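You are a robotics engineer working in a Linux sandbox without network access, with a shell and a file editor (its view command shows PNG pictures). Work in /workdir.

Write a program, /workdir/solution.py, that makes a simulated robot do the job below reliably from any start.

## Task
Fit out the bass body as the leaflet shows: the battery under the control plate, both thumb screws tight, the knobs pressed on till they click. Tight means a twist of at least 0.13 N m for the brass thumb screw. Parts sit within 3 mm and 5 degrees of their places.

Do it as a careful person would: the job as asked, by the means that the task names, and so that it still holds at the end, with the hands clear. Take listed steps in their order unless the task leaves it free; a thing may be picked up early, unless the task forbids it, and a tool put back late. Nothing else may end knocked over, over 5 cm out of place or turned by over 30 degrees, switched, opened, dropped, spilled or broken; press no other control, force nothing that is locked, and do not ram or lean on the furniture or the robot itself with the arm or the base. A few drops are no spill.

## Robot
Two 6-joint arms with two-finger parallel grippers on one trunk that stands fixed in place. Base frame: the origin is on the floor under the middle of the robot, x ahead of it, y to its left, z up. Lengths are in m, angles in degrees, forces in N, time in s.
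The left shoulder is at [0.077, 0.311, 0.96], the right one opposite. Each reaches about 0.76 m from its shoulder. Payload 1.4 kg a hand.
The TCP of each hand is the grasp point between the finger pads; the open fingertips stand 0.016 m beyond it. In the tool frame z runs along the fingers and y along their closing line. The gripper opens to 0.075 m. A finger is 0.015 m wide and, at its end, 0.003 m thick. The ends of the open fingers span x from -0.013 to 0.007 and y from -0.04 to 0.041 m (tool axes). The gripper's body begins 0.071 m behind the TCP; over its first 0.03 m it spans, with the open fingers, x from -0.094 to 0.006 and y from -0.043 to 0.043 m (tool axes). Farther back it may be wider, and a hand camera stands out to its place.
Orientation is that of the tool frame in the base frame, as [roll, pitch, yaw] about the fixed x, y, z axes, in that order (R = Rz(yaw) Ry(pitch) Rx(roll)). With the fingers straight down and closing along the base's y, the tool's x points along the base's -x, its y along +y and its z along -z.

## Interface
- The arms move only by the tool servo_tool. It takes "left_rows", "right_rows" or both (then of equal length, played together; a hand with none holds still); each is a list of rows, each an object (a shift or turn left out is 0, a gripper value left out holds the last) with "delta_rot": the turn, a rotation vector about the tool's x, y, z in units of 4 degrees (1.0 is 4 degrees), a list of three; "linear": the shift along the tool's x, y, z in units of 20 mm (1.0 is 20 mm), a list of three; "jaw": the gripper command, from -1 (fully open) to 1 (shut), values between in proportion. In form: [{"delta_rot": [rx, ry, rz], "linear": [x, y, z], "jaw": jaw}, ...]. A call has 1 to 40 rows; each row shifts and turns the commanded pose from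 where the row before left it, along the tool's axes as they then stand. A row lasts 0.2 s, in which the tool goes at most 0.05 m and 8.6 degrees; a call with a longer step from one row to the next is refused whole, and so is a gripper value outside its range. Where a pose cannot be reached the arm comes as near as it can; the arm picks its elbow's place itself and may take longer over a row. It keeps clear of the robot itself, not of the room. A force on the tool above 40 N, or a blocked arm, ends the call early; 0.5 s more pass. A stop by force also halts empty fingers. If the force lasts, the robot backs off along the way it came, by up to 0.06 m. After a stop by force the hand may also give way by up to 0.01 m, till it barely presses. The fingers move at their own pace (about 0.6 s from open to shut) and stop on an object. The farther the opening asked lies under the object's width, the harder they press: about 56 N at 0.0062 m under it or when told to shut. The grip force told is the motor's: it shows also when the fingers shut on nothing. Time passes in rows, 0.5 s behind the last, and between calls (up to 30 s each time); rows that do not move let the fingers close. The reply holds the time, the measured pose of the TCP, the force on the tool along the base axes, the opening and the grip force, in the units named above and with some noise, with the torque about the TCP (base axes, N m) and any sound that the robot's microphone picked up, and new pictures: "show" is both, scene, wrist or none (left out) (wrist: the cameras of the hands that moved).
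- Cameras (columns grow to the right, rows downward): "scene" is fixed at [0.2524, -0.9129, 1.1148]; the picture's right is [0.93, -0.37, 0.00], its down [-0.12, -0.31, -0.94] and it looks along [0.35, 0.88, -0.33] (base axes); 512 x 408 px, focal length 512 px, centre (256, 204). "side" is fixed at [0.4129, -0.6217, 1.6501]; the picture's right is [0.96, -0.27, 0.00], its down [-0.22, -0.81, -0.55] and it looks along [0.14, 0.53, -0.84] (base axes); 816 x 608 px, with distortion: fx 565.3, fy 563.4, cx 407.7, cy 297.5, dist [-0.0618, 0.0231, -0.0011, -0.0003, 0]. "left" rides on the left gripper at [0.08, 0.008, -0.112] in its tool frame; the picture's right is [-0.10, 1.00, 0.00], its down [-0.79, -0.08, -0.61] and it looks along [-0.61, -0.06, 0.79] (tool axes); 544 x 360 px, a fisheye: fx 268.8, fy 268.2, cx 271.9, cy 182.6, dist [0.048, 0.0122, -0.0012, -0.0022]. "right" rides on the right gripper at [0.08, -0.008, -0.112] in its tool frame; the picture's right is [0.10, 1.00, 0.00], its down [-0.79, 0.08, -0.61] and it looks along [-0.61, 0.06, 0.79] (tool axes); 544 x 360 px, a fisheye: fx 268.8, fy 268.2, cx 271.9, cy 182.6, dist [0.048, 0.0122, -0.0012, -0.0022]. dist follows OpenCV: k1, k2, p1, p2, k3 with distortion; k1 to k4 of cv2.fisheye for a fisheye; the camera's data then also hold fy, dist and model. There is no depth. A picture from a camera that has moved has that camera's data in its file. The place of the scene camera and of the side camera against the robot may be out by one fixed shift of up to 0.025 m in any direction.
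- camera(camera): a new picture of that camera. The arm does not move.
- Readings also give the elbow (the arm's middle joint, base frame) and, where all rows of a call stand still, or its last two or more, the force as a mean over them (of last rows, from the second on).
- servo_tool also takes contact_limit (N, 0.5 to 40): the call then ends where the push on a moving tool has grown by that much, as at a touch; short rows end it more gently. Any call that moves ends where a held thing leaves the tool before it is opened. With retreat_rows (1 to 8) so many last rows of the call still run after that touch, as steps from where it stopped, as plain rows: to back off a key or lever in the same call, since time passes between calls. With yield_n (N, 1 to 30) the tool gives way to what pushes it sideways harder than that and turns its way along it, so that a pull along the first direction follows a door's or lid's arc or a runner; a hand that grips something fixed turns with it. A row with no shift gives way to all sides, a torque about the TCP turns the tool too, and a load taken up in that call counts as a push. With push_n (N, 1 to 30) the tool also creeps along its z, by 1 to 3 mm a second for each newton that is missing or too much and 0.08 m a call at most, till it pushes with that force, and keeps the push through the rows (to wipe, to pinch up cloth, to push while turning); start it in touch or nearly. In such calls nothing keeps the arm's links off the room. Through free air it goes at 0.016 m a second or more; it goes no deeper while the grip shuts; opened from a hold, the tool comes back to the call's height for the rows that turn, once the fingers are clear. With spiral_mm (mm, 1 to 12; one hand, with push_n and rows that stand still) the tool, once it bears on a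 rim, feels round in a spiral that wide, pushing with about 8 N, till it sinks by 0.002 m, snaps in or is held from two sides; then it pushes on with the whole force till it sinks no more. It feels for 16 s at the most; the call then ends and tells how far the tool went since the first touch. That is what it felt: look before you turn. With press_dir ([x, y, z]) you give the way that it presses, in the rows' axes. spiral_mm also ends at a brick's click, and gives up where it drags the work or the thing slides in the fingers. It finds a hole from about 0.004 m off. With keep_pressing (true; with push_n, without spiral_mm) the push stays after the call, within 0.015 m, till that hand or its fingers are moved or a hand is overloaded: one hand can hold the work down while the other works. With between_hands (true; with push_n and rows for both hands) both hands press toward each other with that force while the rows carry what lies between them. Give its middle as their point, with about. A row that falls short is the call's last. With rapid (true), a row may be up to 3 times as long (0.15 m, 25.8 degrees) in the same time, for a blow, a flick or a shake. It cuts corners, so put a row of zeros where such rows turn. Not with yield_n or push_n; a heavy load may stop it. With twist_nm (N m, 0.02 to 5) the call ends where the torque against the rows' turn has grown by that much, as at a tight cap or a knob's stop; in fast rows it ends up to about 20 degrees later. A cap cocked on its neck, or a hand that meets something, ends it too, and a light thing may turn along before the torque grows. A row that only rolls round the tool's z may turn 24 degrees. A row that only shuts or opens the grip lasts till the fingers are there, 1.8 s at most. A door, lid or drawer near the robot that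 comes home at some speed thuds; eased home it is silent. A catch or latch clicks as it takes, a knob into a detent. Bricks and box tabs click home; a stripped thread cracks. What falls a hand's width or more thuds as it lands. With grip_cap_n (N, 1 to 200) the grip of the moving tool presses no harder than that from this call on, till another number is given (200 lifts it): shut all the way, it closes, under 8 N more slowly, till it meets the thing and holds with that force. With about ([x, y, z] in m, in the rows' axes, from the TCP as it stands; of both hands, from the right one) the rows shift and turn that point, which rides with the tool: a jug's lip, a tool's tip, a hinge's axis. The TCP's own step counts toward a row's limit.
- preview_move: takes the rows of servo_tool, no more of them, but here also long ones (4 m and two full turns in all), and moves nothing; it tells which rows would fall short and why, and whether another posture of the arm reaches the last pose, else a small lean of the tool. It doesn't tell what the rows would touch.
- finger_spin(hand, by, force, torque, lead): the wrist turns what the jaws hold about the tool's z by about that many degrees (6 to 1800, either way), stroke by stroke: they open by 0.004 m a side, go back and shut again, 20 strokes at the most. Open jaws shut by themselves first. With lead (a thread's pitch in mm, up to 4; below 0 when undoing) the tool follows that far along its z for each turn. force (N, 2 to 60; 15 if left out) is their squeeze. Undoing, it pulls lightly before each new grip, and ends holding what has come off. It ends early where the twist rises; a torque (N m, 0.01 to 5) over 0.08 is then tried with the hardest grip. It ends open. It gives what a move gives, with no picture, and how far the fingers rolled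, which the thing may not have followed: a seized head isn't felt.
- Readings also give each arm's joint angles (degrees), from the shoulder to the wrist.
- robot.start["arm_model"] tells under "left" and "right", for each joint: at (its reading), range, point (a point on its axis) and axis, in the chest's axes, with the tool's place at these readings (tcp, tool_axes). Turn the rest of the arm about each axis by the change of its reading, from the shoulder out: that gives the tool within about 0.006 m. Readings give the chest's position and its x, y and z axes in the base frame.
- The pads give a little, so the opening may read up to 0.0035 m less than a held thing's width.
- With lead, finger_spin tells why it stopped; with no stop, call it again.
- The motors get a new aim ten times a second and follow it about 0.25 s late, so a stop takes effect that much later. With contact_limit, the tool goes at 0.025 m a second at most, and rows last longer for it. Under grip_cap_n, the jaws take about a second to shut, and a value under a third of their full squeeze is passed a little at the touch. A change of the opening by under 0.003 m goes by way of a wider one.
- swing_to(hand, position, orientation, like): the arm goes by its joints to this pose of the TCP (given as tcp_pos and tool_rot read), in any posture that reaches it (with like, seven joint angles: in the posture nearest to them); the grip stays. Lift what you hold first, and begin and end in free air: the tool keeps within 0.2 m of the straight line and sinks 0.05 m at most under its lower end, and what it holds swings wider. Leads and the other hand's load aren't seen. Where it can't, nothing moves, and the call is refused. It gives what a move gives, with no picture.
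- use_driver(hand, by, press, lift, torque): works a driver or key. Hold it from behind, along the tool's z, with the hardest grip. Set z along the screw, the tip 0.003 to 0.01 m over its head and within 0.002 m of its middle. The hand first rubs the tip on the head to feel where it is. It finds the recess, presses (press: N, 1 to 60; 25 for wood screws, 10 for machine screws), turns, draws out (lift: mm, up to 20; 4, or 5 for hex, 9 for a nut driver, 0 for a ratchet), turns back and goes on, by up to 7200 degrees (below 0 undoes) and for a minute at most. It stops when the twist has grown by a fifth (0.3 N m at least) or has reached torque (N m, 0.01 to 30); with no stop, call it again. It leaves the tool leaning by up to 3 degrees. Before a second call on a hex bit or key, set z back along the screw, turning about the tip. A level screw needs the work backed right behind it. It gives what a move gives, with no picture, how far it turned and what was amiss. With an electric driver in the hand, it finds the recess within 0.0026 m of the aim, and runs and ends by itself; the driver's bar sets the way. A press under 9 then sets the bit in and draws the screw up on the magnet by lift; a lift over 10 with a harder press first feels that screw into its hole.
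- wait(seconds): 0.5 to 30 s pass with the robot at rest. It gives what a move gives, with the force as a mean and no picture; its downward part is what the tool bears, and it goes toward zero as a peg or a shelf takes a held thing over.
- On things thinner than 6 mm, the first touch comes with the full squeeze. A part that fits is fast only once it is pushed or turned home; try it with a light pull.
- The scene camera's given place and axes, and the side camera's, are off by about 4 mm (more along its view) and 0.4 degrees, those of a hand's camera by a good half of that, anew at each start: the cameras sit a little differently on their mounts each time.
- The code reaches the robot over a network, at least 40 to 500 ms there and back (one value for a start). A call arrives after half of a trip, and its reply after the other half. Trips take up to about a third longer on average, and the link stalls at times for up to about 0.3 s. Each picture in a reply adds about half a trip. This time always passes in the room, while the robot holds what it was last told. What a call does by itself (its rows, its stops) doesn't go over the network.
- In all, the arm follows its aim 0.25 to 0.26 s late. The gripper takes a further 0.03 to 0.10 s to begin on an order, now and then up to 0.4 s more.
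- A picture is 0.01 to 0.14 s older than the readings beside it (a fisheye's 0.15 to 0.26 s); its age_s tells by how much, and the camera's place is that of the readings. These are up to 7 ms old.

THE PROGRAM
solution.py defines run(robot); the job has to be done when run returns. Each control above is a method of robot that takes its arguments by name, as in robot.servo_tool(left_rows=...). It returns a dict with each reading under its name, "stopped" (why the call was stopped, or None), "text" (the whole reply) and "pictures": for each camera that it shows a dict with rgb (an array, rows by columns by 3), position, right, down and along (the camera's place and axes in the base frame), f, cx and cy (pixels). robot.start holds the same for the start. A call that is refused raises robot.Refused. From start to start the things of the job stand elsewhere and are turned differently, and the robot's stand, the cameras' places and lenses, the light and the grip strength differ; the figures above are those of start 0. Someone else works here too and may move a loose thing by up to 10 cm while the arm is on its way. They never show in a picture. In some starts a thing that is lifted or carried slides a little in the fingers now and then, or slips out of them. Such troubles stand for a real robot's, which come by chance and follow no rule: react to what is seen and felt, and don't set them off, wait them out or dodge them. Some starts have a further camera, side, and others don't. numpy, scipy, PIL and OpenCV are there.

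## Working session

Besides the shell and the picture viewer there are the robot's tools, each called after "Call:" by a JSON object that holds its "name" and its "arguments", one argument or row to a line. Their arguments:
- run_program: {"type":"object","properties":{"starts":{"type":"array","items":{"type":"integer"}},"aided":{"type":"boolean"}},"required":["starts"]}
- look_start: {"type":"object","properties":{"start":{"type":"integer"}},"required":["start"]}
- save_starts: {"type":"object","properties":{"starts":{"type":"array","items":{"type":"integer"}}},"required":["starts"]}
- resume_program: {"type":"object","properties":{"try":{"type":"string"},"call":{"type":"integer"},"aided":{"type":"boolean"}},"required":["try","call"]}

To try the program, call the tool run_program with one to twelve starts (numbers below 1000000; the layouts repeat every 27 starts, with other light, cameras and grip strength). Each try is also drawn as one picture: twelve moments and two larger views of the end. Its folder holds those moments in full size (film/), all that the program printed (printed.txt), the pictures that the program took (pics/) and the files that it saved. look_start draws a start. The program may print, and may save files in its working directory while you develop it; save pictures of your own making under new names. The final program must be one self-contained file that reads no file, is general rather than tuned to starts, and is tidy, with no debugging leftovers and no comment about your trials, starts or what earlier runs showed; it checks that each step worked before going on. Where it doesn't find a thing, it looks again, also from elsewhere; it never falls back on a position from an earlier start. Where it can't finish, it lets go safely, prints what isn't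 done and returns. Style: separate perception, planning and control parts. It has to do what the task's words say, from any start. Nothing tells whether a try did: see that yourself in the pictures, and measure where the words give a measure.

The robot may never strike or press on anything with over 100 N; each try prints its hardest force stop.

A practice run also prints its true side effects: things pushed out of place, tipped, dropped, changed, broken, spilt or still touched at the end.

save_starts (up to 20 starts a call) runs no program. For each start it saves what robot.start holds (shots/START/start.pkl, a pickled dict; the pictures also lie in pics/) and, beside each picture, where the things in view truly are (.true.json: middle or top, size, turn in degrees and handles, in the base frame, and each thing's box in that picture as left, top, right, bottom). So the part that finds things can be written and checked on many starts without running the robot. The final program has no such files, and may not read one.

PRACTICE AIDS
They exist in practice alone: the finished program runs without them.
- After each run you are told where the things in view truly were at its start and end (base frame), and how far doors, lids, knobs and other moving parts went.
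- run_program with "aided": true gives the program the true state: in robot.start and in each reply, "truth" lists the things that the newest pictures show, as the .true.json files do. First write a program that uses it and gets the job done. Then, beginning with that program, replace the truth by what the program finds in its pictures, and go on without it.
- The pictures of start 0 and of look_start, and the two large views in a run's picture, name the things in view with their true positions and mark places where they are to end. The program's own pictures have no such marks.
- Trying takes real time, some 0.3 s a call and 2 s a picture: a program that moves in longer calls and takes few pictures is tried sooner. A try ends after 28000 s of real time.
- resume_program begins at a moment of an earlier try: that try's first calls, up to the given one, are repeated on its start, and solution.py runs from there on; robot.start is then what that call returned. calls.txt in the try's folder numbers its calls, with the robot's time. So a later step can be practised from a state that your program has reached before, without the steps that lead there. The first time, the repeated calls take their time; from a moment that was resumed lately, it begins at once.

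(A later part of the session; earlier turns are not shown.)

```bash
cd /workdir && cat src/50_planning.py
```

```text
# ======================================================================================================
# Planning
# ======================================================================================================

FINGERTIPS = MM * np.array([0.0, 0.0, 8.0])        # the point of the tool's frame that holds a part
PICK_SPARE, RELEASE_SPARE = 0.009, 0.006           # how much wider than the part the fingers must be able to open
APPROACH = 0.025                                   # from how high the fingers come straight down
SCREW_GAP, STROKE_LIFT, STROKE_STEP = 0.034, 0.014, 7


def hand_pose(point, heading, tilt):
    """The tool with its fingertips at a point, the fingers leaning from straight down toward a heading."""
    return shift(*point) @ turn(Z, heading) @ turn(Y, -tilt) @ FINGERS_DOWN @ shift(*-FINGERTIPS)


def raised(pose, height):
    return shift(z=height) @ pose


def turned_by(tool, part, degrees):
    """The tool's poses when it is turned about a part's z."""
    return part @ turn(Z, degrees) @ invert(part) @ tool


def outline_points(loops, spacing):
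    return np.vstack([np.vstack([loop, trace(loop, spacing, 1)[:, :3]]) for loop in loops])


def combinations(*ranges):
    return (grid.ravel() for grid in np.meshgrid(*ranges))


def lowest(costs):
    return np.unravel_index(np.argmin(costs), costs.shape)


class Hand:
    """Points on the outside of the gripper, its camera and the wrist, in the tool's frame.  The fingers' tips are
    there a second time, where they will be once they have shut on a part."""
    BACK = MM * np.array([(7.5, 22, -51), (7.5, 6.5, -13), (7.5, 2.5, 13), (5, 2.5, 16), (-7, 2.5, 16),
                          (-22, 3, -7), (-50, 6, -48), (-92, 22, -49)])
    TIP = np.array([point for point in outline_points([BACK], 0.003) if point[2] > -0.008])
    EDGE = np.vstack([TIP] + [point for point in outline_points([BACK], 0.009) if point[2] <= -0.008])
    FINGERS = np.vstack(both_fingers(np.vstack([EDGE, EDGE * (1, 0, 1), TIP * (1, 0, 1) - 4 * MM * Y]), 0))
    HOUSING = outline_points([oblong(108, 96, z, -44) for z in (-68, -105)] + [oblong(70, 12, -122, 45)]
                             + [oblong(28, 48, -114, 86), oblong(40, 48, -137, 97)]
                             + [oblong(72, 72, z, -44) for z in (-150, -200, -250)], 0.02)
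    POINTS = np.vstack([FINGERS, HOUSING])
    SPREAD = np.outer(np.repeat([0.5, -0.5, 0], [len(FINGERS) // 2] * 2 + [len(HOUSING)]), Y)
    TIPS = np.flatnonzero((POINTS[:, 2] > -0.005) & (dot(POINTS, SPREAD) >= 0))

    @classmethod
    def points(cls, gaps):
        return cls.POINTS + np.multiply.outer(gaps, cls.SPREAD)


class Grasps:
    """The ways to hold a kind of part, each with a width and a cost.  poses[way, twin] is the tool's pose in the
    part's frame; the twins of one way are alike by the part's symmetry.  An upturned screw is held by its shank."""

    def __init__(self, kind):
        table = [(shift(*(MM * np.array(point))) @ turn(Z, heading + side) @ turn(Y, face)
                  @ hand_pose((kind.hold_height + higher) * MM * Z, 0, tilt),
                  width * MM, 0.15 * higher ** 2 + norm(np.array(point[:2])) / 15 + abs(tilt) / 60 + bool(face))
                 for point, heading, width in kind.holds for side in range(0, kind.period or 180, 180)
                 for face in range(0, 360 if kind.rests else 1, 90) for higher in (0, 2, 4)
                 for tilt in range(-42, 55, 6)]
        if kind is SCREW:
            table += [(UPSIDE_DOWN @ hand_pose(MM * (1.5 * np.sign(tilt) * X + 11 * Z), 0, tilt), 4 * MM, 1.5)
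                      for tilt in (-48, -42, -36, -30, 42, 48, 54)]
        poses, self.widths, self.costs = (np.array(column) for column in zip(*table))
        self.poses = turn(Z, np.arange(0, 360, kind.period or 10)) @ poses[:, None]


GRASPS = {kind: Grasps(kind) for kind in KINDS}


@dataclass
class Transfer:
    """One hand takes a part by a grasp and brings it to a target pose: a seat, or a place to take it anew.
    In a pinch the part may turn as the fingers shut, and so be narrower than width."""
    hand: str
    grasp: np.ndarray
    width: float
    target: np.ndarray
    seat: int = None
    pinch: bool = False


@dataclass
class Push:
    """One hand sets its shut fingers down at a tool pose, aims lower by press, and draws them along a way."""
    hand: str
    tool: np.ndarray
    way: np.ndarray
    press: float


class Pecks:
    """Where to try next to lower a part into its seat, and whether it has gone in.

    The height at which it comes to stand is known only to a few millimetres, but differences are exact.  So a try that
    leaves doubt is followed by others farther out, and is repeated once one of those has stood clearly higher."""

    def __init__(self, kind):
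        self.entry, self.count, self.tries = kind.entry * MM, 14 if kind in (SCREW, KNOB) else 9, []

    def is_low(self, height):
        highest = max(height for height, _ in self.tries)
        return height < np.clip(highest - 0.6 * self.entry, 0.35 * self.entry, 0.8 * self.entry)

    def went_in(self, offset, height):
        self.tries.append((height, offset))
        return self.is_low(height)

    def offsets(self):
        for number in range(self.count):
            yield apply(turn(Z, 137.5 * number), X) * 0.9 * MM * np.sqrt(max(number - 1, 0))
            height, offset = min(self.tries, key=lambda tried: tried[0])
            if self.is_low(height):
                yield offset


class Planner:
    """Chooses poses and routes for the hands among the known things, less some parts and plus imagined ones."""

    REGRASP_COST = 2.5
    CROWDING = (8 * MM, 0.7), (4 * MM, 0.8), (2 * MM, np.inf)       # what it costs to have something this near

    def __init__(self, world, *without, imagined=()):
        self.world, self.widened = world, {}
        self.heights = world.heights([part for part in (*world.parts, *imagined) if part not in without])

    def is_clear(self, points, beside, below):
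        """Whether each set of points keeps these distances from what is beside it and what is below it."""
        if beside not in self.widened:
            self.widened[beside] = cv2.dilate(self.heights, disc(round(beside / World.MAP.cell)))
        over_things = points[..., 2] - World.MAP.look_up(self.widened[beside], points) > below
        at_slab = points[..., 0] < SLAB_HIGH[0] + beside
        at_slab[at_slab] = np.maximum(SLAB_LOW - points[at_slab], points[at_slab] - SLAB_HIGH).max(-1) < beside
        return (over_things & ~at_slab).all(-1)

    def strain(self, hand, tools, gaps):
        """What each tool pose costs for being near a joint's end, an obstacle or a pose at which something went
        wrong; infinite where it can't be had."""
        model = self.world.models[hand]
        margins = np.minimum(*(model.margin(model.rough_joints(raised(tools, height))) + allowance
                               for height, allowance in ((0, 0), (APPROACH, 3))))
        costs = np.where(margins > 2, 3 * np.maximum(1 - margins / 20, 0) ** 2, np.inf)
        able = np.isfinite(costs)
        numbers, points = np.flatnonzero(able), apply(tools[able], Hand.points(np.broadcast_to(gaps, able.shape)[able]))
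        for distance, cost in self.CROWDING:
            crowded = ~self.is_clear(points, distance, 1.4 * MM)
            numbers, points = numbers[crowded], points[crowded]
            costs.flat[numbers] += cost
        for pose in self.world.mishaps:
            offsets = norm((tools - pose).swapaxes(-1, -2))
            costs += 3 * np.exp(-norm(offsets / (0.5, 0.5, 0.5, 0.06)) ** 2)
        return costs

    def opening(self, hand, tool, width):
        """A generous gap for the fingers around a part, as far as there is room."""
        gaps = np.minimum(width + np.array([0.024, 0.018, 0.013, PICK_SPARE, RELEASE_SPARE]), FULL_GAP)
        costs = self.strain(hand, np.tile(tool, (len(gaps), 1, 1)), gaps) + (0, 0.2, 0.6, 1.5, 3)
        return gaps[np.argmin(costs) if np.isfinite(costs.min()) else -1]

    def grasp_costs(self, kind, pose, spare):
        """For a part at a pose: the strain of each grasp, by hand, way and twin."""
        grasps = GRASPS[kind]
        return np.array([self.strain(hand, pose @ grasps.poses, grasps.widths[:, None] + spare) for hand in HANDS])

    def seat_cost(self, kind, seat):
        """The least that it costs to hold a part in a seat."""
        costs = self.grasp_costs(kind, self.world.seat_pose(kind, seat), RELEASE_SPARE)
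        return (2 * costs.min(2) + GRASPS[kind].costs).min()

    def free_spots(self, kind):
        """Roomy points of bare, level ground at several distances from each arm and between the arms, and a map of
        the room there is at each cell."""
        on_body = np.abs(self.heights - BODY_TOP) < MM
        near = self.world.work_area() & (World.MAP.xy[..., 0] > SLAB_HIGH[0] + 0.035)
        level = cv2.morphologyEx(self.heights, cv2.MORPH_GRADIENT, disc(1)) < MM
        room = World.MAP.cell * cv2.distanceTransform(np.uint8(level & (self.world.bare & near | on_body)), cv2.DIST_L2, 5)
        merit = np.minimum(room, kind.radius + 0.035) - (room < 0.018)
        spans = [model.span(World.MAP.xy) for model in self.world.models.values()]
        merits = [merit - on_body - 0.7 * np.abs(span - wanted) - 0.02 * np.abs(World.MAP.xy[..., 1])
                  for span in spans for wanted in (0.3, 0.38, 0.46, 0.54, 0.6)]
        merits += [merit - 0.1 * sum(np.abs(span - wanted) for span in spans) for wanted in (0.4, 0.55)]
        cells = sorted({lowest(-merit) for merit in merits})
        return [np.r_[World.MAP.xy[cell], self.heights[cell]] for cell in cells], room

    def resting_places(self, kind, rests, step=20, whole_turn=False):
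        spots, room = self.free_spots(kind)
        footprint = np.vstack([kind.corners * share for share in (0.3, 0.65, 1.0)])
        poses = np.reshape([shift(*spot) @ pose for spot in spots for rest in rests
                            for pose in kind.resting(rest, step, whole_turn)], (-1, 4, 4))
        return poses[World.MAP.look_up(room, apply(poses, footprint)).min(1) > 0.008]

    def transfer(self, part, seat):
        """The first transfer of the cheapest chain that brings a part to a seat, or None if there is no chain."""
        kind, grasps, targets = part.kind, GRASPS[part.kind], [self.world.seat_pose(part.kind, seat)]
        take = self.grasp_costs(kind, part.pose, PICK_SPARE)
        put = [2 * self.grasp_costs(kind, targets[0], RELEASE_SPARE).min(2)]
        if not np.isfinite(take.min() + put[0].min()):
            return None
        drop = 4 * MM * (kind is SCREW and tilt_of(part.pose) > 150)     # the fingers stand out beyond a held shank
        for rests, good_enough in (((), 0.7), ((UPRIGHT,), 12), (kind.rests, np.inf)):
            for place in raised(self.resting_places(kind, rests), drop):
                risk = 2 * (kind is SCREW and tilt_of(place) < 1) + (place[2, 3] > BODY_TOP)
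                targets.append(place)
                put.append(self.grasp_costs(kind, place, PICK_SPARE).min(2) + risk)
            onward = self.chain_costs(np.array(put), grasps.costs)
            totals = take + onward.min(0)[..., None]
            self.cost = totals.min()
            if totals.min() < onward[0].min() + self.REGRASP_COST + good_enough:
                hand, way, twin = lowest(totals)
                best = np.argmin(onward[:, hand, way])
                end_twin = np.argmin(self.grasp_costs(kind, targets[best], RELEASE_SPARE)[hand, way])
                target = targets[best] @ grasps.poses[way, end_twin] @ invert(grasps.poses[way, twin])
                return Transfer(HANDS[hand], grasps.poses[way, twin], grasps.widths[way], target, None if best else seat)
        return None

    def chain_costs(self, put, holding):
        """By target, hand and way: what it costs to put a part there and to bring it on to the first target."""
        onward = put + holding
        onward[1:] = np.inf
        for _ in range(4):
            again = self.REGRASP_COST + (put + onward.min(0)).min((1, 2), keepdims=True)
            onward[1:] = (put + holding + again)[1:]
        return onward

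    def pinch(self, part, hand):
        """For a part that no grasp suits: a transfer to a handier place with the fingers askew, or None."""
        model, middle, top = self.world.models[hand], part.pieces[0].mean(0), part.pieces[0][:, 2].max()
        count, random, size = 80000, np.random.default_rng(len(self.world.mishaps)), part.kind.radius + 0.008
        headings, tilts, rolls = random.uniform((-90, -40, -45), (90, 70, 45), (count, 3)).T
        tools = hand_pose(middle, model.bearing(middle) + headings, tilts) @ turn(Z, rolls)
        tools[:, :3, 3] += random.uniform((-size, -size, 0), (size, size, top - middle[2] + 0.003), (count, 3))
        tools = tools[model.margin(model.rough_joints(tools)) > 2]

        def depth(gap):
            points = apply(invert(part.pose) @ tools, Hand.points(gap)[Hand.TIPS])
            return np.minimum(points - part.kind.pieces[0].min(0), part.kind.pieces[0].max(0) - points).min(-1).max(-1)

        tools = tools[depth(0.0) > 3 * MM][:4000]
        gaps = np.arange(0.032, FULL_GAP, 0.007)
        costs = np.array([np.where(depth(gap) < -3.5 * MM, self.strain(hand, tools, gap), np.inf) for gap in gaps])
        tips, along = apply(tools, [FINGERTIPS]), unit(np.cross(tools[:, None, :3, 1], Z))
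        swung_into = World.MAP.look_up(self.heights, tips + along * np.linspace(-size, size, 15)[:, None]).max(1)
        costs += 0.03 / depth(0.0) + 6 * np.abs(tools[:, 2, 1]) + 30 * gaps[:, None]
        costs += 60 * norm((tips[:, 0] - middle)[:, :2]) + 1.5 * (swung_into > part.pieces[0][:, 2].min() + 3 * MM)
        for _ in range(5 * np.isfinite(costs).any()):
            gap, best = lowest(costs)
            grasp = invert(part.pose) @ tools[best]
            place = self.place_for(hand, part, grasp, gaps[gap])
            if place is not None and np.isfinite(costs[gap, best]):
                return Transfer(hand, grasp, gaps[gap] - PICK_SPARE, place, pinch=True)
            costs[:, best] = np.inf
        return None

    def push(self, point, way, press):
        """The best push with the fingers' lowest end at a point, or None."""
        headings, tilts, rolls = combinations(range(-90, 91, 10), range(-40, 76, 5), range(-105, 106, 15))
        tools, costs = [], []
        for hand, model in self.world.models.items():
            poses = hand_pose(point, model.bearing(point) + headings, tilts) @ turn(Z, rolls)
            tips = apply(poses, Hand.points(0.0)[Hand.TIPS])
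            poses[:, :3, 3] += point - tips.mean(1, where=tips[..., 2:] < tips[..., 2:].min(1, keepdims=True) + MM)
            tools.append(poses)
            start, end, leaving = (self.strain(hand, shift(*share * way) @ raised(poses, height), 0.0)
                                   for share, height in ((0, 3 * MM), (1, 3 * MM), (1.2, APPROACH)))
            costs.append(start + np.minimum(end, 8) + leaving + np.abs(tilts) / 20)
        hand, best = lowest(np.array(costs))
        return Push(HANDS[hand], tools[hand][best], way, press) if np.isfinite(costs[hand][best]) else None

    def drag(self, part, hand):
        """For a part at the end of an arm's reach: a push, hooked over its far edge, that draws it nearer; or None."""
        model, piece = self.world.models[hand], part.pieces[0]
        top = np.r_[piece.mean(0)[:2], piece[:, 2].max()]
        if model.span(top) < 0.675:
            return None
        angles, corners = np.arange(-45, 46, 15), apply(part.pose, 1.3 * part.kind.corners)
        ways = turn(Z, model.bearing(top) + angles)[:, None, :3, 0] * -np.arange(0.004, 0.09, 0.004)[:, None]
        ground = World.MAP.look_up(self.heights, ways[..., None, :] + corners).max(-1)
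        free = np.cumprod(ground < World.MAP.look_up(self.heights, top) + MM, 1)
        gains = free * norm(ways) * np.cos(np.radians(angles))[:, None] ** 2
        way = ways[lowest(-gains)]
        faces = ConvexHull(piece - piece.mean(0)).equations
        edge = 1 / np.max(faces[:, :3] @ unit(way) / faces[:, 3])
        pushes = (self.push(top - (edge + beyond * MM) * unit(way), way, 0.016) for beyond in (5, 1, -3))
        return next(filter(None, pushes), None) if gains.max() > 0.015 else None

    def slide(self, distance):
        """A push in one of its pockets that slides the body so far along its own x, or None."""
        pose = self.world.body.pose
        return self.push(apply(pose, PULL_POINT if distance > 0 else PUSH_POINT), distance * pose[:3, 0], 0.025)

    def place_for(self, hand, part, grasp, gap):
        """Where a hand can set down a part that it holds by a grasp, in the way that it lay before; or None."""
        rest = max((UPRIGHT, *part.kind.rests), key=lambda rest: rest[2] @ part.pose[2])
        places = self.resting_places(part.kind, [rest], 10, whole_turn=True)
        costs = self.strain(hand, places @ grasp, gap) + 3 * (places[:, 2, 3] > BODY_TOP)
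        costs += 8 * np.abs(self.world.models[hand].span(places[:, :3, 3]) - 0.42)
        return places[np.argmin(costs)] if np.isfinite(costs).any() else None

    def stroke(self, hand, point):
        """The tool's poses through as long a clockwise stroke about an upright screw as the arm can make."""
        headings, strokes = self.world.models[hand].bearing(point) + np.arange(105, -106, -STROKE_STEP), []
        for tilt in range(-12, 55, 6):
            poses = hand_pose(point, headings, tilt)
            able = np.all([self.strain(hand, raised(poses, lift), SCREW_GAP) < 3 for lift in (0, STROKE_LIFT)], 0)
            runs = [list(run) for can, run in itertools.groupby(range(len(poses)), able.__getitem__) if can]
            strokes += [(STROKE_STEP * len(run) - 2 * abs(tilt), poses[run]) for run in runs if len(run) > 3]
        return max(strokes, key=lambda stroke: stroke[0], default=(0, None))[1]

    def viewpoint(self, hand, point, distance, roll=0.0, tilt=-15.0):
        """A tool pose from which the camera has a point in the open upper half of its picture, from farther than the
        distance only if it can't get so near."""
        rolls, tilts, farther = combinations(np.arange(-105, 106, 15), np.arange(-45, 66, 5), (0, 0.025, 0.05, 0.08))
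        spots = self.world.mounts[hand][:3, 3] + np.outer(distance + farther, unit(np.array([-0.3, 0, 1])))
        tools = hand_pose(point, self.world.models[hand].bearing(point) + rolls, tilts)
        tools[:, :3, 3] += (tools[:, :3, :3] @ (FINGERTIPS - spots)[..., None])[..., 0]
        costs = self.strain(hand, tools, FULL_GAP) + np.abs(rolls - roll) / 60 + np.abs(tilts - tilt) / 15 + 150 * farther
        costs += 100 * ~self.is_clear(apply(tools, Hand.points(FULL_GAP)), 0.018, 0.02)
        return tools[np.argmin(costs)] if costs.min() < 100 else None

    def lifted(self, hand, pose, points, height):
        """A tool pose raised to a height, with its points clear of the slab, and leaning outward or inward as far as
        the joints need for that."""
        model, pose = self.world.models[hand], raised(pose, max(0.0, height - pose[2, 3]))
        x, _, z = apply(pose, points).T
        pose = shift(np.max(SLAB_HIGH[0] + 0.022 - x[z < SLAB_HIGH[2] + 0.02], initial=0)) @ pose
        axis = unit(np.cross(pose[:3, 3] - model.foot[:3, 3], Z))
        leans = np.array(sorted(range(-30, 41), key=abs))
        poses = nudge(pose, np.outer(np.radians(leans), np.r_[0, 0, 0, axis]))
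        return poses[np.argmax(np.minimum(model.margin(model.rough_joints(poses)), 4))]

    def route(self, hand, start, goal, load=()):
        """The two poses, over the start and over the goal, between which the joints can swing evenly."""
        model, points = self.world.models[hand], np.vstack([Hand.points(FULL_GAP), Hand.points(0.0), *load])
        for floor in np.arange(TABLE, 1.0, 0.01):
            ends = np.array([self.lifted(hand, pose, points, floor) for pose in (start, goal)])
            swept = apply(model.true_pose(np.linspace(*model.joints_for(ends), 30)), points)
            if swept[..., 2].min() > TABLE + 0.05 and self.is_clear(swept, 0.018, 0.022).all():
                break
        return ends


def pull_needed(world):
    """How far the body must slide along its own x for all its seats to be in easy reach."""
    seats = np.array([world.seat_pose(kind, seat)[:3, 3] for kind in KINDS for seat in range(len(kind.seats))])
    farthest = np.min([model.span(seats) for model in world.models.values()], 0).max()
    return -np.sign(world.body.pose[0, 0]) * (farthest - 0.57) * (farthest > 0.66)


def next_seat(world, kind):
    """The seat to fill now.  In thought all are filled, and the handiest part is taken out until one is left."""
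    seats = world.free_seats(kind)

    def cost(seat):
        others = [Part(kind, world.seat_pose(kind, other)) for other in seats if other != seat]
        return Planner(world, *world.loose(kind), imagined=others).seat_cost(kind, seat)

    while len(seats) > 1:
        seats.remove(min(reversed(seats), key=cost))
    return seats[0]
```

```bash
cd /workdir && cat src/45_world.py src/20_arm_model.py src/17_parts.py
```

```text
# ======================================================================================================
# Perception: what is known of the world
# ======================================================================================================

def read_tool(reply, hand):
    return make_pose(Rotation.from_euler("xyz", reply[f"{hand}_tool_rot"], degrees=True).as_matrix(),
                     reply[f"{hand}_tcp_pos"])


def read_camera(picture):
    axes = Rotation.from_matrix(np.c_[picture["right"], picture["down"], picture["along"]])
    return make_pose(axes.as_matrix(), picture["position"])


class World:
    MAP = Grid(0.002)

    def __init__(self, start):
        self.models = {hand: ArmModel(hand) for hand in HANDS}
        self.body, self.trays = Body(), {"left": Tray(265.7, 165.1), "right": Tray(306, 185.1, TRAY_BLOCKS)}
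        self.calibration = Calibration(self.models, [self.body, *self.trays.values()])
        self.mounts, self.greys, self.parts, self.mishaps = {}, {}, [], []
        self.bare = np.zeros(self.MAP.shape, bool)      # where the ground has been seen to be bare
        self.middle = np.array([0.53, 0.0, TABLE])      # of the work area; it is put under the body once that is seen
        for hand in HANDS:
            picture = start["pictures"][hand]
            nominal = invert(read_tool(start, hand)) @ read_camera(picture)
            self.mounts[hand] = measure_mount(View(picture, nominal), FULL_GAP)

    def loose(self, kind):
        return [part for part in self.parts if part.kind is kind and part.seat is None]

    def seated(self, kind):
        return [part for part in self.parts if part.kind is kind and part.seat is not None]

    def free_seats(self, kind):
        """The farthest comes first."""
        free = set(range(len(kind.seats))) - {part.seat for part in self.seated(kind)}
        return sorted(free, key=lambda seat: -self.models[kind.side].span(self.seat_pose(kind, seat)[:3, 3]))

    def seat_pose(self, kind, seat):
        """Where a part belongs; the screws and the knobs go by the plate as it was last seen."""
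        pose = self.body.pose @ shift(*(MM * np.array(kind.seats[seat])))
        for plate in self.seated(PLATE) if kind in (SCREW, KNOB) else ():
            pose = plate.pose @ invert(self.seat_pose(PLATE, 0)) @ pose
        return pose

    def is_on_body(self, part):
        return self.MAP.look_up(self.MAP.mask([apply(self.body.pose, BODY_OUTLINE)]), part.pose[:3, 3]) > 0

    def work_area(self):
        return self.MAP.mask([self.middle + WORK_AREA]) > 0

    def heights(self, parts=()):
        """A map of the heights of the furniture, the body and these parts."""
        loops = []
        for tray in self.trays.values():
            loops += [apply(tray.pose, loop) for loop in tray.relief if tray.found]
        if self.body.found:
            loops += [apply(self.body.pose, loop) for loop in [BODY_OUTLINE] + BODY_RELIEF]
            loops += [self.middle + loop for loop in BACKDROP]
        heights = np.full(self.MAP.shape, TABLE if self.body.found else BODY_TOP + 0.02, np.float32)
        for loop in loops:
            self.MAP.fill(heights, loop, loop[0, 2])
        for part in parts:
            for piece in part.pieces:
                outline = silhouette(piece, piece[0] + 10 * Z)
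                heights = np.maximum(heights, self.MAP.fill(np.zeros_like(heights), outline, piece[:, 2].max()))
        return heights

    def take_in(self, hand, picture, joints, gap, load=()):
        """Calibrates an arm by its camera's picture, and returns the view.  load: the pieces that the hand holds."""
        tool = self.models[hand].true_pose(joints)
        view = View(picture, tool @ self.mounts[hand])
        robot = [apply(tool, piece) for piece in both_fingers(FINGER, gap) + [FINGER_RAIL]]
        view.clear &= ~view.paint([silhouette(piece, view.eye) for piece in robot], 3)
        if view.eye[2] > SLAB_TOP[0, 2]:
            view.clear &= ~view.paint([subdivide(SLAB_TOP - depth * Z, 8) for depth in (0, 0.025, 0.05)], 3)
        pieces = [apply(tool, piece) for piece in load] + [piece for part in self.parts for piece in part.pieces]
        clear = view.clear & ~view.paint([silhouette(piece, view.eye) for piece in pieces], 2)
        newcomer = next((fixture for fixture in (self.body, self.trays[hand]) if not fixture.found), None)
        with self.body_moving():
            self.calibration.update(view, hand, joints, self.mounts[hand], clear, newcomer)
        if newcomer is self.body and self.body.found:
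            self.middle = np.r_[apply(self.body.pose, BODY_MIDDLE)[:2], TABLE]
        if self.body.found:
            view.body = view.paint([apply(self.body.pose, BODY_OUTLINE) - depth * Z for depth in (0.005, 0.02)])
            view.body &= ~view.paint([apply(self.body.pose, CAVITY)])
        self.read_colours(hand, view)
        return view

    @contextlib.contextmanager
    def body_moving(self):
        """Takes the seated parts along with a change of the body's place."""
        before = self.body.pose
        yield
        for part in self.parts:
            if part.seat is not None:
                part.pose = self.body.pose @ invert(before) @ part.pose

    def read_colours(self, hand, view):
        """Gives a view its maps of colours, and a mask of where bare table or felt would be seen."""
        table = view.paint([subdivide(self.middle + TABLE_TOP, 6)], 3)
        body = view.paint([apply(self.body.pose, BODY_OUTLINE) - depth * Z for depth in (0.003, 0.02, 0.038)], 2)
        wood, felt = np.zeros_like(table), np.zeros_like(table)
        for tray in self.trays.values():
            if tray.found:
                low, high = (view.paint([apply(tray.pose, tray.inside) + z * Z]) for z in (Tray.FELT, Tray.RIM))
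                felt |= cv2.erode(low & high, disc(1))
                wood |= view.paint([apply(tray.pose, tray.outside) + z * Z for z in (0, Tray.RIM)], 1) & ~felt
                wood |= view.paint([apply(tray.pose, top * (1, 1, z)) for top in tray.blocks for z in (0.4, 0.7, 1)], 1)
        view.ground = view.clear & table & ~body & ~wood
        bare = view.ground & ~felt
        if bare.sum() > 8000 or hand not in self.greys:
            self.greys[hand] = np.median(view.rgb[bare > 0 if bare.any() else view.clear > 0], 0)
        view.colours = colour_maps(view.rgb, self.greys[hand], bare, view.ground & felt)
        if not self.seated(PLATE):
            view.colours["black"][view.paint([apply(self.body.pose, CAVITY)], 2) > 0] = 0

    def notice(self, views, side, expected=()):
        """Brings the loose parts and the bare ground up to date with the last of some views.  It looks at the ground
        on one side of the body for the kinds that are laid out there, or, with no side, everywhere for all kinds."""
        view, heights = views[-1], self.heights()
        ground = view.on_level(np.dstack(np.indices(view.clear.shape)[::-1]), TABLE)
        region = np.uint8(norm(ground - view.eye) < 0.42)
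        plain = region & view.ground & (view.colours["plain"] > 127)
        self.bare |= sample(plain, view.project(self.MAP.at_height(TABLE)), cv2.INTER_NEAREST) > 0
        if side:
            region &= (ground[..., 1] - self.body.place[1]) * (1 if side == "left" else -1) > -0.04
        else:
            top = cv2.erode(np.uint8(np.abs(heights - BODY_TOP) < MM), disc(3))
            top = self.MAP.look_up(top, view.on_level(np.dstack(np.indices(view.clear.shape)[::-1]), BODY_TOP))
            view.ground |= top & view.clear
            view.colours["plain"] |= 255 * top

        def level_at(pixel):
            if view.body[tuple(np.int32(pixel[::-1]))]:
                return BODY_TOP
            return min(self.MAP.look_up(heights, view.on_level(pixel, TABLE + 0.013)), TABLE + Tray.FELT)

        def belied(part):
            pixel = view.project(part.pose[None, None, :3, 3])
            in_view, score = likeness(part.kind, fit_part(part.kind, part.pose, [view], leeway(2, 0.5, 1, 4)), view)
            return sample(region & view.ground, pixel, cv2.INTER_NEAREST).any() and in_view > 0.85 and score < 0.35

        kinds = [kind for kind in KINDS if side in (None, kind.side) and self.free_seats(kind)]
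        found, work_area = coloured_parts(kinds, views, level_at, region), self.work_area()
        if PLATE in kinds:
            found.append(best_part(plate_guesses(view, region & self.MAP.look_up(work_area, ground)), views))
        found += [best_part([(part.kind, part.pose)], views) for part in expected]
        for part in found:
            part.score -= 0.2 * (not self.MAP.look_up(work_area, part.pose[:3, 3]))
        found = [part for part in found if part.score > SURE_ENOUGH]
        for part in found:
            part.score -= 0.6 * norm(part.pose[:3, 3] - view.eye)
        self.parts = [old for old in self.parts if old.seat is not None or old.kind not in kinds or not belied(old)]
        for part in found:
            rivals = [old for old in self.parts if part.overlaps(old) or part.kind is old.kind is PLATE]
            if all(old.seat is None and part.score > old.score - 0.05 * (old.kind is part.kind) for old in rivals):
                self.parts = [old for old in self.parts if old not in rivals] + [part]

    def confirm(self, part, view):
        """Corrects a loose part's pose by a close view.  Returns whether it is still there."""
        pose = fit_part(part.kind, part.pose, [view], leeway(1.6, 0.5, 0.5, 2.5))
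        in_view, score = likeness(part.kind, pose, view)
        if score > STILL_THERE:
            part.pose = pose
        return score > STILL_THERE or not in_view

    def confirm_seat(self, part, seat, view):
        """Corrects the pose of a part that was let go in a seat.  Returns whether it sits there, the right way round."""
        kind, home = part.kind, self.seat_pose(part.kind, seat)
        pose, strayed = better_fit(kind, home, [view], leeway(0.9, 0.7, 1, 1.5), leeway(3, 3, 8, 5))
        if kind.period == 360 and likeness(kind, pose @ turn(Z, 180), view)[1] > likeness(kind, pose, view)[1] + CLEARLY:
            pose, strayed = pose @ turn(Z, 180), True
        part.pose = pose if strayed else home
        return not strayed

    def doubt_fixtures(self):
        """Allows for the body or a tray having been pushed a little."""
        self.calibration.loosen(self.body, (1.5 * MM, 1.5 * MM, 0.5))
        for tray in self.trays.values():
            self.calibration.loosen(tray, (3 * MM, 3 * MM, 1.0))

    def sight_plate(self, view):
        """Corrects the pose of the plate, which has some play in its seat, unless the view only grazes it."""
        for plate in self.seated(PLATE):
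            if unit(view.eye - plate.pose[:3, 3])[2] > 0.4:
                freedoms = leeway(1.2, 0.01, 0.01, 0.5), leeway(4, 0.01, 0.01, 2)
                plate.pose, _ = better_fit(PLATE, self.seat_pose(PLATE, 0), [view], *freedoms)


# ======================================================================================================
# The arm's model
# ======================================================================================================

HANDS = ("left", "right")
FULL_GAP = 0.075
FINGERS_DOWN = make_pose(np.diag([-1.0, 1.0, -1.0]))


class ArmModel:
    """One arm's kinematics, with the errors that lie between its readings and the true place of its hand."""

    AXES = np.array([Z, Y, Y, Y, X, Z])
    LINKS = np.array([(20.03, 0, 0), (0, 0, 263.98), (0, 0, 252.2), (0, 0, 74.07), (0, 0, 0), (44, 0, 166.24)]) * MM
    LIMITS = np.array([(-148, 148), (-88, 118), (20, 161), (-74, 101.7), (-88, 88), (-118, 118)])
    MASSES = np.array([0.0, 1.4, 1.0, 0.45, 0.4, 0.7])
    MASS_CENTRES = np.array([(0, 0, 0), (0, 0, 132), (0, 0, 126), (0, 0, 37), (0, 0, 35), (9, 0, 76)]) * MM

    # The errors, six to a row: the twists of the arm's foot and of the hand on the wrist; then for each
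    # joint its offset, its give per N m, its play under gravity, and slack that changes as it moves.
    FOOT, HAND, OFFSET, GIVE, PLAY, SLACK = range(6)
    ERROR_MEAN = np.array([(0, 0, 0, 0, -0.014, 0), (0, 0, 0, 0, 0, 0), (0, 0.9, 0, 1.5, 0, 0),
                           (0, 0, 0, 0.3, 0.4, 0), (0, 0, 0, 0.12, 0.06, 0), (0, 0, 0, 0, 0, 0)])
    ERROR_SPREAD = np.array([(0.008, 0.005, 0.005, 0.009, 0.012, 0), (0.001, 0.001, 0.001, 0.004, 0.004, 0.004),
                             (0.6, 0.8, 0.8, 2.5, 2, 2), (0, 0.08, 0.1, 0.2, 0.2, 0.2),
                             (0, 0, 0, 0.08, 0.08, 0.08), (0.12, 0.04, 0.04, 0.06, 0.06, 0.08)])

    def __init__(self, hand):
        self.foot = shift(0.06, 0.3 if hand == "left" else -0.3, 0.96)
        self.errors = self.ERROR_MEAN.copy()

    def frames(self, joints):
        """From the foot: the pose of each link at its joint, and last that of the tool."""
        pose, frames = np.eye(4), []
        for number, (axis, link) in enumerate(zip(self.AXES, self.LINKS)):
            frames.append(pose @ turn(axis, joints[..., number]))
            pose = frames[-1] @ shift(*link)
        return np.stack(frames + [pose], -3)

    def solve(self, tool, least_bend=0.0):
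        """The joint angles for a tool pose from the foot.  It falls short rather than bend the elbow too little."""
        x, y, z, position = np.moveaxis(tool[..., :3, :], -1, 0)
        wrist = position - self.LINKS[5, 0] * x - self.LINKS[5, 2] * z
        outward = unit(wrist * (1, 1, 0))
        across = np.cross(Z, outward)
        pitch = np.pi - np.arctan2(dot(z, outward), -z[..., 2])
        upper, fore, hand = self.LINKS[1:4, 2]
        out = dot(wrist, outward) - self.LINKS[0, 0] - hand * np.sin(pitch)
        up = wrist[..., 2] - hand * np.cos(pitch)
        cosine = (out ** 2 + up ** 2 - upper ** 2 - fore ** 2) / (2 * upper * fore)
        elbow = np.arccos(np.clip(cosine, -1, np.cos(np.radians(least_bend))))
        shoulder = np.arctan2(out, up) - np.arctan2(fore * np.sin(elbow), upper + fore * np.cos(elbow))
        return np.degrees(np.stack([
            np.arctan2(wrist[..., 1], wrist[..., 0]), shoulder, elbow, pitch - shoulder - elbow,
            -np.arcsin(np.clip(dot(z, across), -1, 1)), np.arctan2(dot(x, across), dot(y, across))], -1))

    def bearing(self, point):
        """The direction from the arm's foot to a point."""
        return np.degrees(np.arctan2(*(point - self.foot[:3, 3])[1::-1]))

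    def span(self, points):
        """The level distance from the arm's foot to points."""
        return norm(points[..., :2] - self.foot[:2, 3])

    def margin(self, joints):
        """How many degrees the joint nearest to its end has left."""
        return np.minimum(joints - self.LIMITS[:, 0], self.LIMITS[:, 1] - joints).min(-1)

    def gravity_torques(self, joints):
        links = self.frames(joints)[..., :6, :3, :]
        axes, origins = (links[..., :3] @ self.AXES[..., None])[..., 0], links[..., 3]
        centres = origins + (links[..., :3] @ self.MASS_CENTRES[..., None])[..., 0]
        beyond = np.triu(np.ones((6, 6))) * self.MASSES
        return dot(axes, np.cross(beyond @ centres - beyond.sum(1)[:, None] * origins, -9.8 * Z))

    def joint_errors(self, joints, errors):
        offset, give, play, slack = np.moveaxis(errors[..., self.OFFSET:, :], -2, 0)
        load = self.gravity_torques(joints)
        return offset + give * load + play * np.tanh(load / 0.05) + slack

    def read_pose(self, joints):
        """The tool's pose as the robot reckons it."""
        return self.foot @ self.frames(joints)[..., 6, :, :]

    def read_joints(self, read_pose):
        return self.solve(invert(self.foot) @ read_pose)

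    def true_pose(self, joints, errors=None):
        """The tool's pose in the world."""
        errors = self.errors if errors is None else errors
        tool = self.frames(joints + self.joint_errors(joints, errors))[..., 6, :, :]
        return nudge(self.foot, errors[..., self.FOOT, :]) @ tool @ nudge(np.eye(4), errors[..., self.HAND, :])

    def rough_joints(self, true_pose, least_bend=0.0):
        """The joint readings for a pose of the tool in the world, without what gravity and slack do."""
        foot, hand = nudge(self.foot, self.errors[self.FOOT]), nudge(np.eye(4), self.errors[self.HAND])
        return self.solve(invert(foot) @ true_pose @ invert(hand), least_bend) - self.errors[self.OFFSET]

    def joints_for(self, true_pose):
        """The joint readings at which the tool has this pose in the world, as far as the joints go."""
        rough = self.rough_joints(true_pose, self.LIMITS[2, 0] + self.errors[self.OFFSET, 2] + 0.5)
        return np.clip(rough + self.errors[self.OFFSET] - self.joint_errors(rough, self.errors), *self.LIMITS.T)


def bevelled(length, width, low, high, radius, bevel, x=0.0):
    return np.vstack([block(length, width, low + bevel, high - bevel, x, 0, radius),
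                      block(length - 2 * bevel, width - 2 * bevel, low, high, x, 0, radius)])


@dataclass(eq=False)
class Kind:
    """A kind of part.  Its frame lies in its middle, and has the body's axes when the part is in its seat."""
    name: str
    side: str               # the hand on whose side such parts are laid out
    colour: str
    pieces: list            # its convex pieces, the main one first
    marks: list             # lines on its upper face
    period: int             # the turn about z that leaves it as it was; 0 if it is round
    seats: list             # where its middle belongs, in the body's frame (mm)
    entry: float            # how far above its seat it stands if it misses it (mm)
    holds: list             # where the fingers may take it: (point, direction across the fingers, width)
    hold_height: float      # how far above such a point the fingertips then are (mm)
    rests: tuple = ()       # the turns from upright in which it may lie as well
    patch: np.ndarray = None    # a stretch of its upper face that hasn't its colour

    def __post_init__(self):
        self.corners = np.vstack(self.pieces)
        self.radius = norm(self.corners).max()
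        self.faces = ConvexHull(self.pieces[0]).equations

    def resting(self, rest, step, whole_turn=False):
        """The part lying this way on the level z = 0, at all yaws that differ."""
        period = self.period if abs(rest[2, 2]) > 0.9 and not whole_turn else 360
        return shift(z=-apply(rest, self.corners)[:, 2].min()) @ turn(Z, np.arange(0, period or 1, step)) @ rest


UPRIGHT, ON_SIDES, ON_END, UPSIDE_DOWN = np.eye(4), turn(X, (90, -90)), turn(Y, 90), turn(X, 180)
ON_TIP_AND_RIM = turn(Y, 53)
TERMINAL_PATCH = oblong(13.5, 24, 7.9, 14.8)
SHAFTS = [step * SHAFT_PITCH for step in (1, 0, -1)]

SADDLE = Kind(
    "saddle", "left", "brass", [bevelled(21.5, 14.5, -7.5, 7.5, 0.9, 0.9)], marks=[oblong(20, 4.5, 7.5)], period=180,
    seats=[(-65.2, y, 10.2) for y in (-28.2, -9.4, 9.4, 28.2)], entry=4.2,
    holds=[((0, y, 0), 90, 22) for y in (0, -3.5, 3.5)] + [((0, 0, 0), 0, 15)], hold_height=7.4,
    rests=(*ON_SIDES, ON_END, UPSIDE_DOWN))
CREAM_PICKUP = Kind(
    "cream pickup", "left", "cream", [bevelled(28, 55, -12, 12.5, 4.1, 1.5)],
    marks=[circle(3.8, 12.5, 0, y) for y in (-13.55, -5.5, 5.5, 13.55)], period=180,
    seats=[(124.25, -20.95, 0), (91.7, 21, 0)], entry=11,
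    holds=[((0, y, 0), 90, 28) for y in (0, -16, 16)] + [((x, 0, 0), 0, 55) for x in (0, -6, 6)], hold_height=10.8,
    rests=(ON_SIDES[0], ON_END, UPSIDE_DOWN))
LONG_PICKUP = Kind(
    "long pickup", "left", "black", [bevelled(19.3, 93.4, -12, 11.5, 3.8, 1.1)],
    marks=[circle(4.9, 11.5, 0, 19.05 * pair + side) for pair in (-1.5, -0.5, 0.5, 1.5) for side in (-4, 4)],
    period=180, seats=[(0, 0, 0)], entry=11,
    holds=[((0, y, 0), 90, 20) for y in (0, -18, 18, -36, 36)], hold_height=10.8, rests=(ON_END, UPSIDE_DOWN))
THUMB_REST = Kind(
    "thumb rest", "right", "rosewood", [bevelled(64, 14, -8, 8, 1.5, 1.4)],
    marks=[circle(4.55, 8, x) for x in (-22.1, 22.1)], period=180, seats=[(61.5, 84.4, 8)], entry=8,
    holds=[((x, 0, 0), 0, 14) for x in (0, -22, 22)] + [((0, 0, 0), 90, 64)], hold_height=4, rests=(ON_SIDES[0],))
BATTERY = Kind(
    "battery", "right", "blue", [bevelled(45.4, 25.2, -8.5, 7.9, 0.9, 0.5, -0.7)], marks=[TERMINAL_PATCH], period=360,
    seats=[(CAVITY_X, CAVITY_Y, -25.2)], entry=5.5,
    holds=[((0, y, 0), 90, 48) for y in (0, -5, 5)] + [((x, 0, 0), 0, 26) for x in (0, -14, 14)], hold_height=7,
    rests=(*ON_SIDES, UPSIDE_DOWN), patch=TERMINAL_PATCH)
PLATE = Kind(
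    "control plate", "right", "chrome", [block(169, 50, -3.5, -2, radius=22.5)]
    + [cylinder(6, -2, 14, x) for x in SHAFTS] + [cylinder(16, -14.5, -3.5, x) for x in SHAFTS],
    marks=[circle(4.1, -2, x) for x in (-74, 74)], period=180, seats=[(CAVITY_X, CAVITY_Y, 3)], entry=11,
    holds=[((0, 0, 0), direction, 6) for direction in range(0, 180, 15)], hold_height=13.5)
SCREW = Kind(
    "thumb screw", "right", "brass",
    [np.vstack([cylinder(19.5, 1.5, 9.3), cylinder(18.1, 0.8, 10)]), cylinder(3.6, -10, 0.8)], marks=[], period=0,
    seats=[(CAVITY_X + x, CAVITY_Y, 7.1) for x in (SCREW_SPAN, -SCREW_SPAN)], entry=4.5,
    holds=[((0, 0, 5.4), 0, 20)], hold_height=2.5, rests=(ON_END, ON_TIP_AND_RIM, UPSIDE_DOWN))
KNOB = Kind(
    "knob", "right", "black", [np.vstack([cylinder(19.5, -9.5, 5.6), circle(13.5, 8.8)])], marks=[], period=0,
    seats=[(CAVITY_X + x, CAVITY_Y, 14) for x in SHAFTS], entry=13,
    holds=[((0, 0, 0), 0, 20)], hold_height=3, rests=(ON_END, UPSIDE_DOWN))
KINDS = (SADDLE, CREAM_PICKUP, LONG_PICKUP, THUMB_REST, BATTERY, PLATE, SCREW, KNOB)
```

```bash
cd /workdir && ls runs | tail -5; N=5000 W=200 ./tt 019 85 'PUSH|gone|PRINT|!|MOVED' | head -50; cat dev/hist.py | head -40; cat dev/trace.py
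```

```text
019_start36
019_start42
019_start70
019_start85
019_start89
5 look r 124/126 | MOVED [610.8 -65.8 354.1 0. 0. 0. 0. 0. 0. ]
11 look r 189/189 | 189/189 99/150 | MOVED [0. -3.4 -0.6 0. 0. 0. 0. 0. 0. ]
15 look r 0/0 | 0/0 147/155 | MOVED [-0. 0.3 0.1 0. 0. 0. 433.4 -348.8 -0.4]
26 look l 155/157 129/141 | 155/157 127/141 78/128 | MOVED [7.1 -2.8 -0.6 0. 0. 0. 5.8 -1.9 -0.6]
30 look l 121/123 9/10 | 121/122 9/10 107/117 | MOVED [-0.3 0.5 0.1 443.2 223. -0.6 0. 0.3 0.1]
43 PUSH r r0.49 t5 j6:-55 m26 [-159. 9. 0.]
59 ! servo_tool {'stopped': 'stopped in row 4 (right hand): the arm was blocked (hand on something outside); the commanded pose is now the measured one', 'stopped in row 4 (right hand)': 'the arm was 
59 PRINT body: stopped in row 4 (right hand): the arm was blocked (hand on something outside); the commanded pose is now the measured one
61 look r 1/125 74/118 1/18 | 2/124 74/118 1/20 | 5/189 74/118 1/20 | MOVED [1.1 -0.1 0. 3.3 -0.5 -0.9 -0.1 -4.7 -2.4]
65 PUSH r r0.50 t0 j6:80 m22 [-159.1 7.7 0. ]
90 gone [-163. 6.7 0. ]
92 look r 15/189 95/100 1/56 | 23/189 93/100 3/55 | 16/189 94/100 4/57 | 58/162 94/100 1/56 | 17/189 93/100 57/86 | MOVED [5. -3.3 -0.5 0.2 -1.4 0.3 -0.4 -1.1 -0.4]
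124 PRINT saddle: it is no longer where it was
160 PRINT saddle: the body isn't where it was
210 PRINT saddle: the body isn't where it was
256 PRINT saddle: the body isn't where it was
287 PRINT saddle: it isn't where it was seen
323 PRINT saddle: the body isn't where it was
369 PRINT saddle: the body isn't where it was
401 PRINT saddle: it isn't where it was seen
454 PRINT saddle: the body isn't where it was
497 PRINT saddle: the body isn't where it was
540 PRINT saddle: the body isn't where it was
584 PRINT cream pickup: the body isn't where it was
627 PRINT cream pickup: the body isn't where it was
670 PRINT cream pickup: the body isn't where it was
715 PRINT cream pickup: the body isn't where it was
746 PRINT cream pickup: it isn't where it was seen
783 PRINT cream pickup: the body isn't where it was
815 PRINT cream pickup: it isn't where it was seen
855 look r 0/0 0/0 1/119 | 0/0 0/0 1/119 | 0/0 0/0 7/120 | 24/93 0/0 3/119 | 0/0 0/0 110/124 | MOVED [0.1 0.1 0. 0. 0.1 0. -31.7 -70.6 -31.9]
876 PRINT cream pickup: it isn't where it was seen
921 PRINT cream pickup: it isn't where it was seen
968 PRINT cream pickup: it isn't where it was seen
1013 PRINT cream pickup: it isn't where it was seen
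1048 PRINT long pickup: the body isn't where it was
1091 PRINT long pickup: the body isn't where it was
1154 PRINT long pickup: the body isn't where it was
1193 PRINT long pickup: the fingers didn't get down beside it
1229 PRINT long pickup: the body isn't where it was
1274 PRINT long pickup: the body isn't where it was
1317 PRINT long pickup: the body isn't where it was
1349 PRINT long pickup: it isn't where it was seen
1411 look r 0/27 57/59 8/13 | 0/27 57/59 9/13 | 121/121 58/59 9/13 | MOVED [51.1 -99.9 -129. -0. -0. -0. -0. -0. -0. ]
1518 ! servo_tool {'stopped': 'stopped in row 1 (right hand): the held thing left the tool; the commanded pose is now the measured one', 'stopped in row 1 (right hand)': 'the held thing left the tool;
1518 PRINT long pickup: stopped in row 1 (right hand): the held thing left the tool; the commanded pose is now the measured one
1613 PRINT long pickup: it isn't where it was seen
1620 PRINT long pickup: it isn't where it was seen
1652 PRINT thumb rest: fitted
1686 ! servo_tool {'stopped': 'stopped in row 9 (right hand): the held thing left the tool; the commanded pose is now the measured one', 'stopped in row 9 (right hand)': 'the held thing left the tool;
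"hist.py RUN start regex [lo hi]: changes of the true poses"
from rp import *; import re
R=Run(sys.argv[1],sys.argv[2]); seen=[]; lo,hi=map(int,sys.argv[4:6]) if len(sys.argv)>4 else (0,9999); n=0
for k in [0]+sorted(R.V):
    R.f.seek(R.idx[k]); rep=pickle.load(R.f)[2]
    for t in rep.get('truth') or []:
        if re.search(sys.argv[3],t['name']):
            v=np.r_[np.array(t['centre'])*1000,t['yaw'],t['tilt']]
            if not any(norm((v-o)[:3])<2.5 and abs(v[4]-o[4])<3 and abs(wrap(v[3]-o[3]))<3 for o in seen):
                seen.append(v)
                if lo<=k<=hi and n<24: n+=1; print(k,np.round(v).astype(int).tolist(),end='; ')
print()
cv2.setNumThreads(1)
NAME={'saddle':SADDLE,'cream':CREAM_PICKUP,'long':LONG_PICKUP,'rest':THUMB_REST,'battery':BATTERY,'plate':PLATE,'screw':SCREW,'knob':KNOB}
SHORT={v:k for k,v in NAME.items()}; CUR={}
_print=print
def print(*a,**k):
    if not k: say('PRINT',*a)
    if k or 'fitted' not in str(a[0]) or 'All' in str(a[0]): _print(*a,**k)
def after(owner,name):
    def deco(f):
        old=getattr(owner,name) if owner else globals()[name]
        def new(*a,**k):
            r=old(*a,**k)
            try: f(r,*a,**k)
            except Exception: say('TRACEERR',traceback.format_exc()[-300:])
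            return r
        setattr(owner,name,new) if owner else globals().__setitem__(name,new)
    return deco
def before(owner,name):
    def deco(f):
        old=getattr(owner,name)
        def new(*a,**k): f(*a,**k); return old(*a,**k)
        setattr(owner,name,new)
    return deco
def true(kind,pose):
    a=CUR.get('arm'); T=(a.reply.get('truth') or []) if a else []; W=CUR['W']
    for t in T:
        if 'body' in t['name']: CUR['body']=t['centre']
    c=[t for t in T if SHORT[kind] in t['name']]
    if not c or 'body' not in CUR: return ''
    off=(apply(W.body.pose,BODY_MIDDLE)-CUR['body'])*(1,1,0); t=min(c,key=lambda t:norm(t['centre']+off-pose[:3,3]))
    return 'TRUE %s yaw%+d tilt%d z%.3f'%((t['centre']+off-pose[:3,3])*1000,wrap(t['yaw']-yaw_of(pose),kind.period or 360),t['tilt'],t['centre'][2])
def pdesc(p): return '%s(%d,%d,%d y%d t%d s%.2f)'%(SHORT[p.kind],*(p.pose[:3,3]*1000),yaw_of(p.pose),tilt_of(p.pose),p.score)
def tdesc(a,T): J=a.model.rough_joints(T); return 'r%.2f t%d j6:%d m%d'%(a.model.span(T[:3,3]),round((180-tilt_of(T))*np.sign(-T[2,0])),J[5],a.model.margin(J))
@before(Calibration,'update')
def _(c,*a,**k): CUR['sup']=''; CUR['pl']=c.state[-9:].copy()
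@after(Calibration,'correct')
def _(r,*a,**k): CUR['sup']+=' '.join('%d/%d'%(x.sum(),len(x)) for x in r.values())+' | '
@after(Calibration,'update')
def _(r,c,*a,**k):
    d=(c.state[-9:]-CUR['pl'])*np.tile([1000,1000,2],3)
    if abs(d).max()>3: CUR['sup']+='MOVED %s'%d
@after(Arm,'look')
def _(v,a):
    CUR['arm']=a; CUR['W']=W=a.world; say('look',a.hand[0],CUR.get('sup'))
    with open('views.pk','ab') as f: pickle.dump(dict(n=REC.n,hand=a.hand,pose=v.pose,state=W.calibration.state.copy(),root=np.float32(W.calibration.root),found=[x.found for x in W.calibration.fixtures],parts=[(SHORT[p.kind],p.pose,p.score,p.seat) for p in W.parts],held=a.part and (SHORT[a.part.kind],a.hold),tool=a.pose,bare=np.packbits(W.bare),mishaps=W.mishaps),f)
@after(Job,'survey')
def _(r,j,h): say('SURVEY',h,r,j.world.body.place*(1000,1000,1),j.world.trays[h].place*(1000,1000,1),*map(pdesc,[p for p in j.world.parts if p.kind.side==h]))
@before(Job,'inspect')
def _(j,p): say('== inspect',pdesc(p))
@after(Job,'inspect')
def _(r,j,p): say('found',pdesc(r),true(r.kind,r.pose))
@before(Worker,'pick')
def _(a,p,t): say('PICK',SHORT[p.kind],a.hand[0],'seat',t.seat,'pinch'*t.pinch,'w%d'%(t.width*1000),tdesc(a,p.pose@t.grasp),'>',tdesc(a,t.target@t.grasp),apply(t.grasp,FINGERTIPS)*1000,t.target[:3,3]*1000)
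@before(Worker,'push')
def _(a,p): say('PUSH',a.hand[0],tdesc(a,p.tool),p.way*1000)
@after(Worker,'push')
def _(r,a,p): say('gone',r*1000)
@after(Worker,'pick')
def _(r,a,p,t): say('gripped %.1f'%(a.gap*1000),a.reply[a.hand+'_grip_force'])
@before(World,'confirm')
def _(W,p,v): CUR['pose']=p.pose
@after(World,'confirm')
def _(r,W,p,v): say('confirm',r,np.round(likeness(p.kind,p.pose,v),2).tolist(),mmdeg(twist_between(CUR['pose'],p.pose)),true(p.kind,p.pose))
@after(Arm,'descend')
def _(r,a,*x,**k): say(' descend',-mmdeg(r)[:3],'trim',mmdeg(a.trim)[:3])
@after(Arm,'move')
def _(r,a,goal,speed=.04):
    if speed<.03: say(' push',-mmdeg(r)[:3],a.reply[a.hand+'_wrist_force'],'gap%.1f'%(a.gap*1000))
_ta=Worker.twists_along
def _tw(a,p):
    L=[]
    try:
        for t in _ta(a,p): L.append(int(t*100)); yield t
    finally: say(' stroke',len(p),'z%.1f'%((a.pose[2,3]-p[-1][2,3])*1000),'gap%.1f'%(a.gap*1000),*L)
Worker.twists_along=_tw
@before(Worker,'lift_off')
def _(a): CUR['z']=a.pose[2,3]; CUR['g']=a.gap
@after(Worker,'lift_off')
def _(r,a): say(' lift',r,'%.1f gap %.1f>%.1f'%((a.pose[2,3]-CUR['z'])*1000,CUR['g']*1000,a.gap*1000))
@after(None,'better_fit')
def _(r,kind,pose,views,*fr):
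    if (len(fr)>2 or fr[0][2,2]<1e-4) and not r[1]: return
    f=[fit_part(kind,pose,views,x) for x in fr]
    say(' holdfit' if len(fr)>2 else ' seatfit' if len(views)==1 else ' fit',SHORT[kind],'STRAYED'*int(r[1]),*['%.2f/%.2f %s'%(*likeness(kind,x,views[-1])[::-1],mmdeg(twist_between(pose,x))) for x in f],true(kind,r[0]))
@before(Worker,'sight_hold')
def _(a,e): CUR['e']=e
@after(Worker,'sight_hold')
def _(r,a,e): say(' hold',mmdeg(twist_between(a.pose@e,a.pose@a.hold)),true(a.part.kind,a.pose@a.hold))
@after(Pecks,'went_in')
def _(r,p,o,h): say(' PECK',o[:2]*1000,'%.1f'%(h*1000),r)
@after(World,'sight_plate')
def _(r,W,v):
    for p in W.seated(PLATE): say(' plate',mmdeg(twist_between(W.seat_pose(PLATE,0),p.pose))[[0,1,5]],np.round(likeness(PLATE,p.pose,v),2).tolist())
_run=run
def run(robot):
    robot=record(robot); t0=time.time()
    try: _run(robot)
    except Exception: say('CRASH',traceback.format_exc()); _print(traceback.format_exc()[-120:])
    _print(REC.n,'calls, cpu %d s, wall %d s'%(time.process_time(),time.time()-t0))
```

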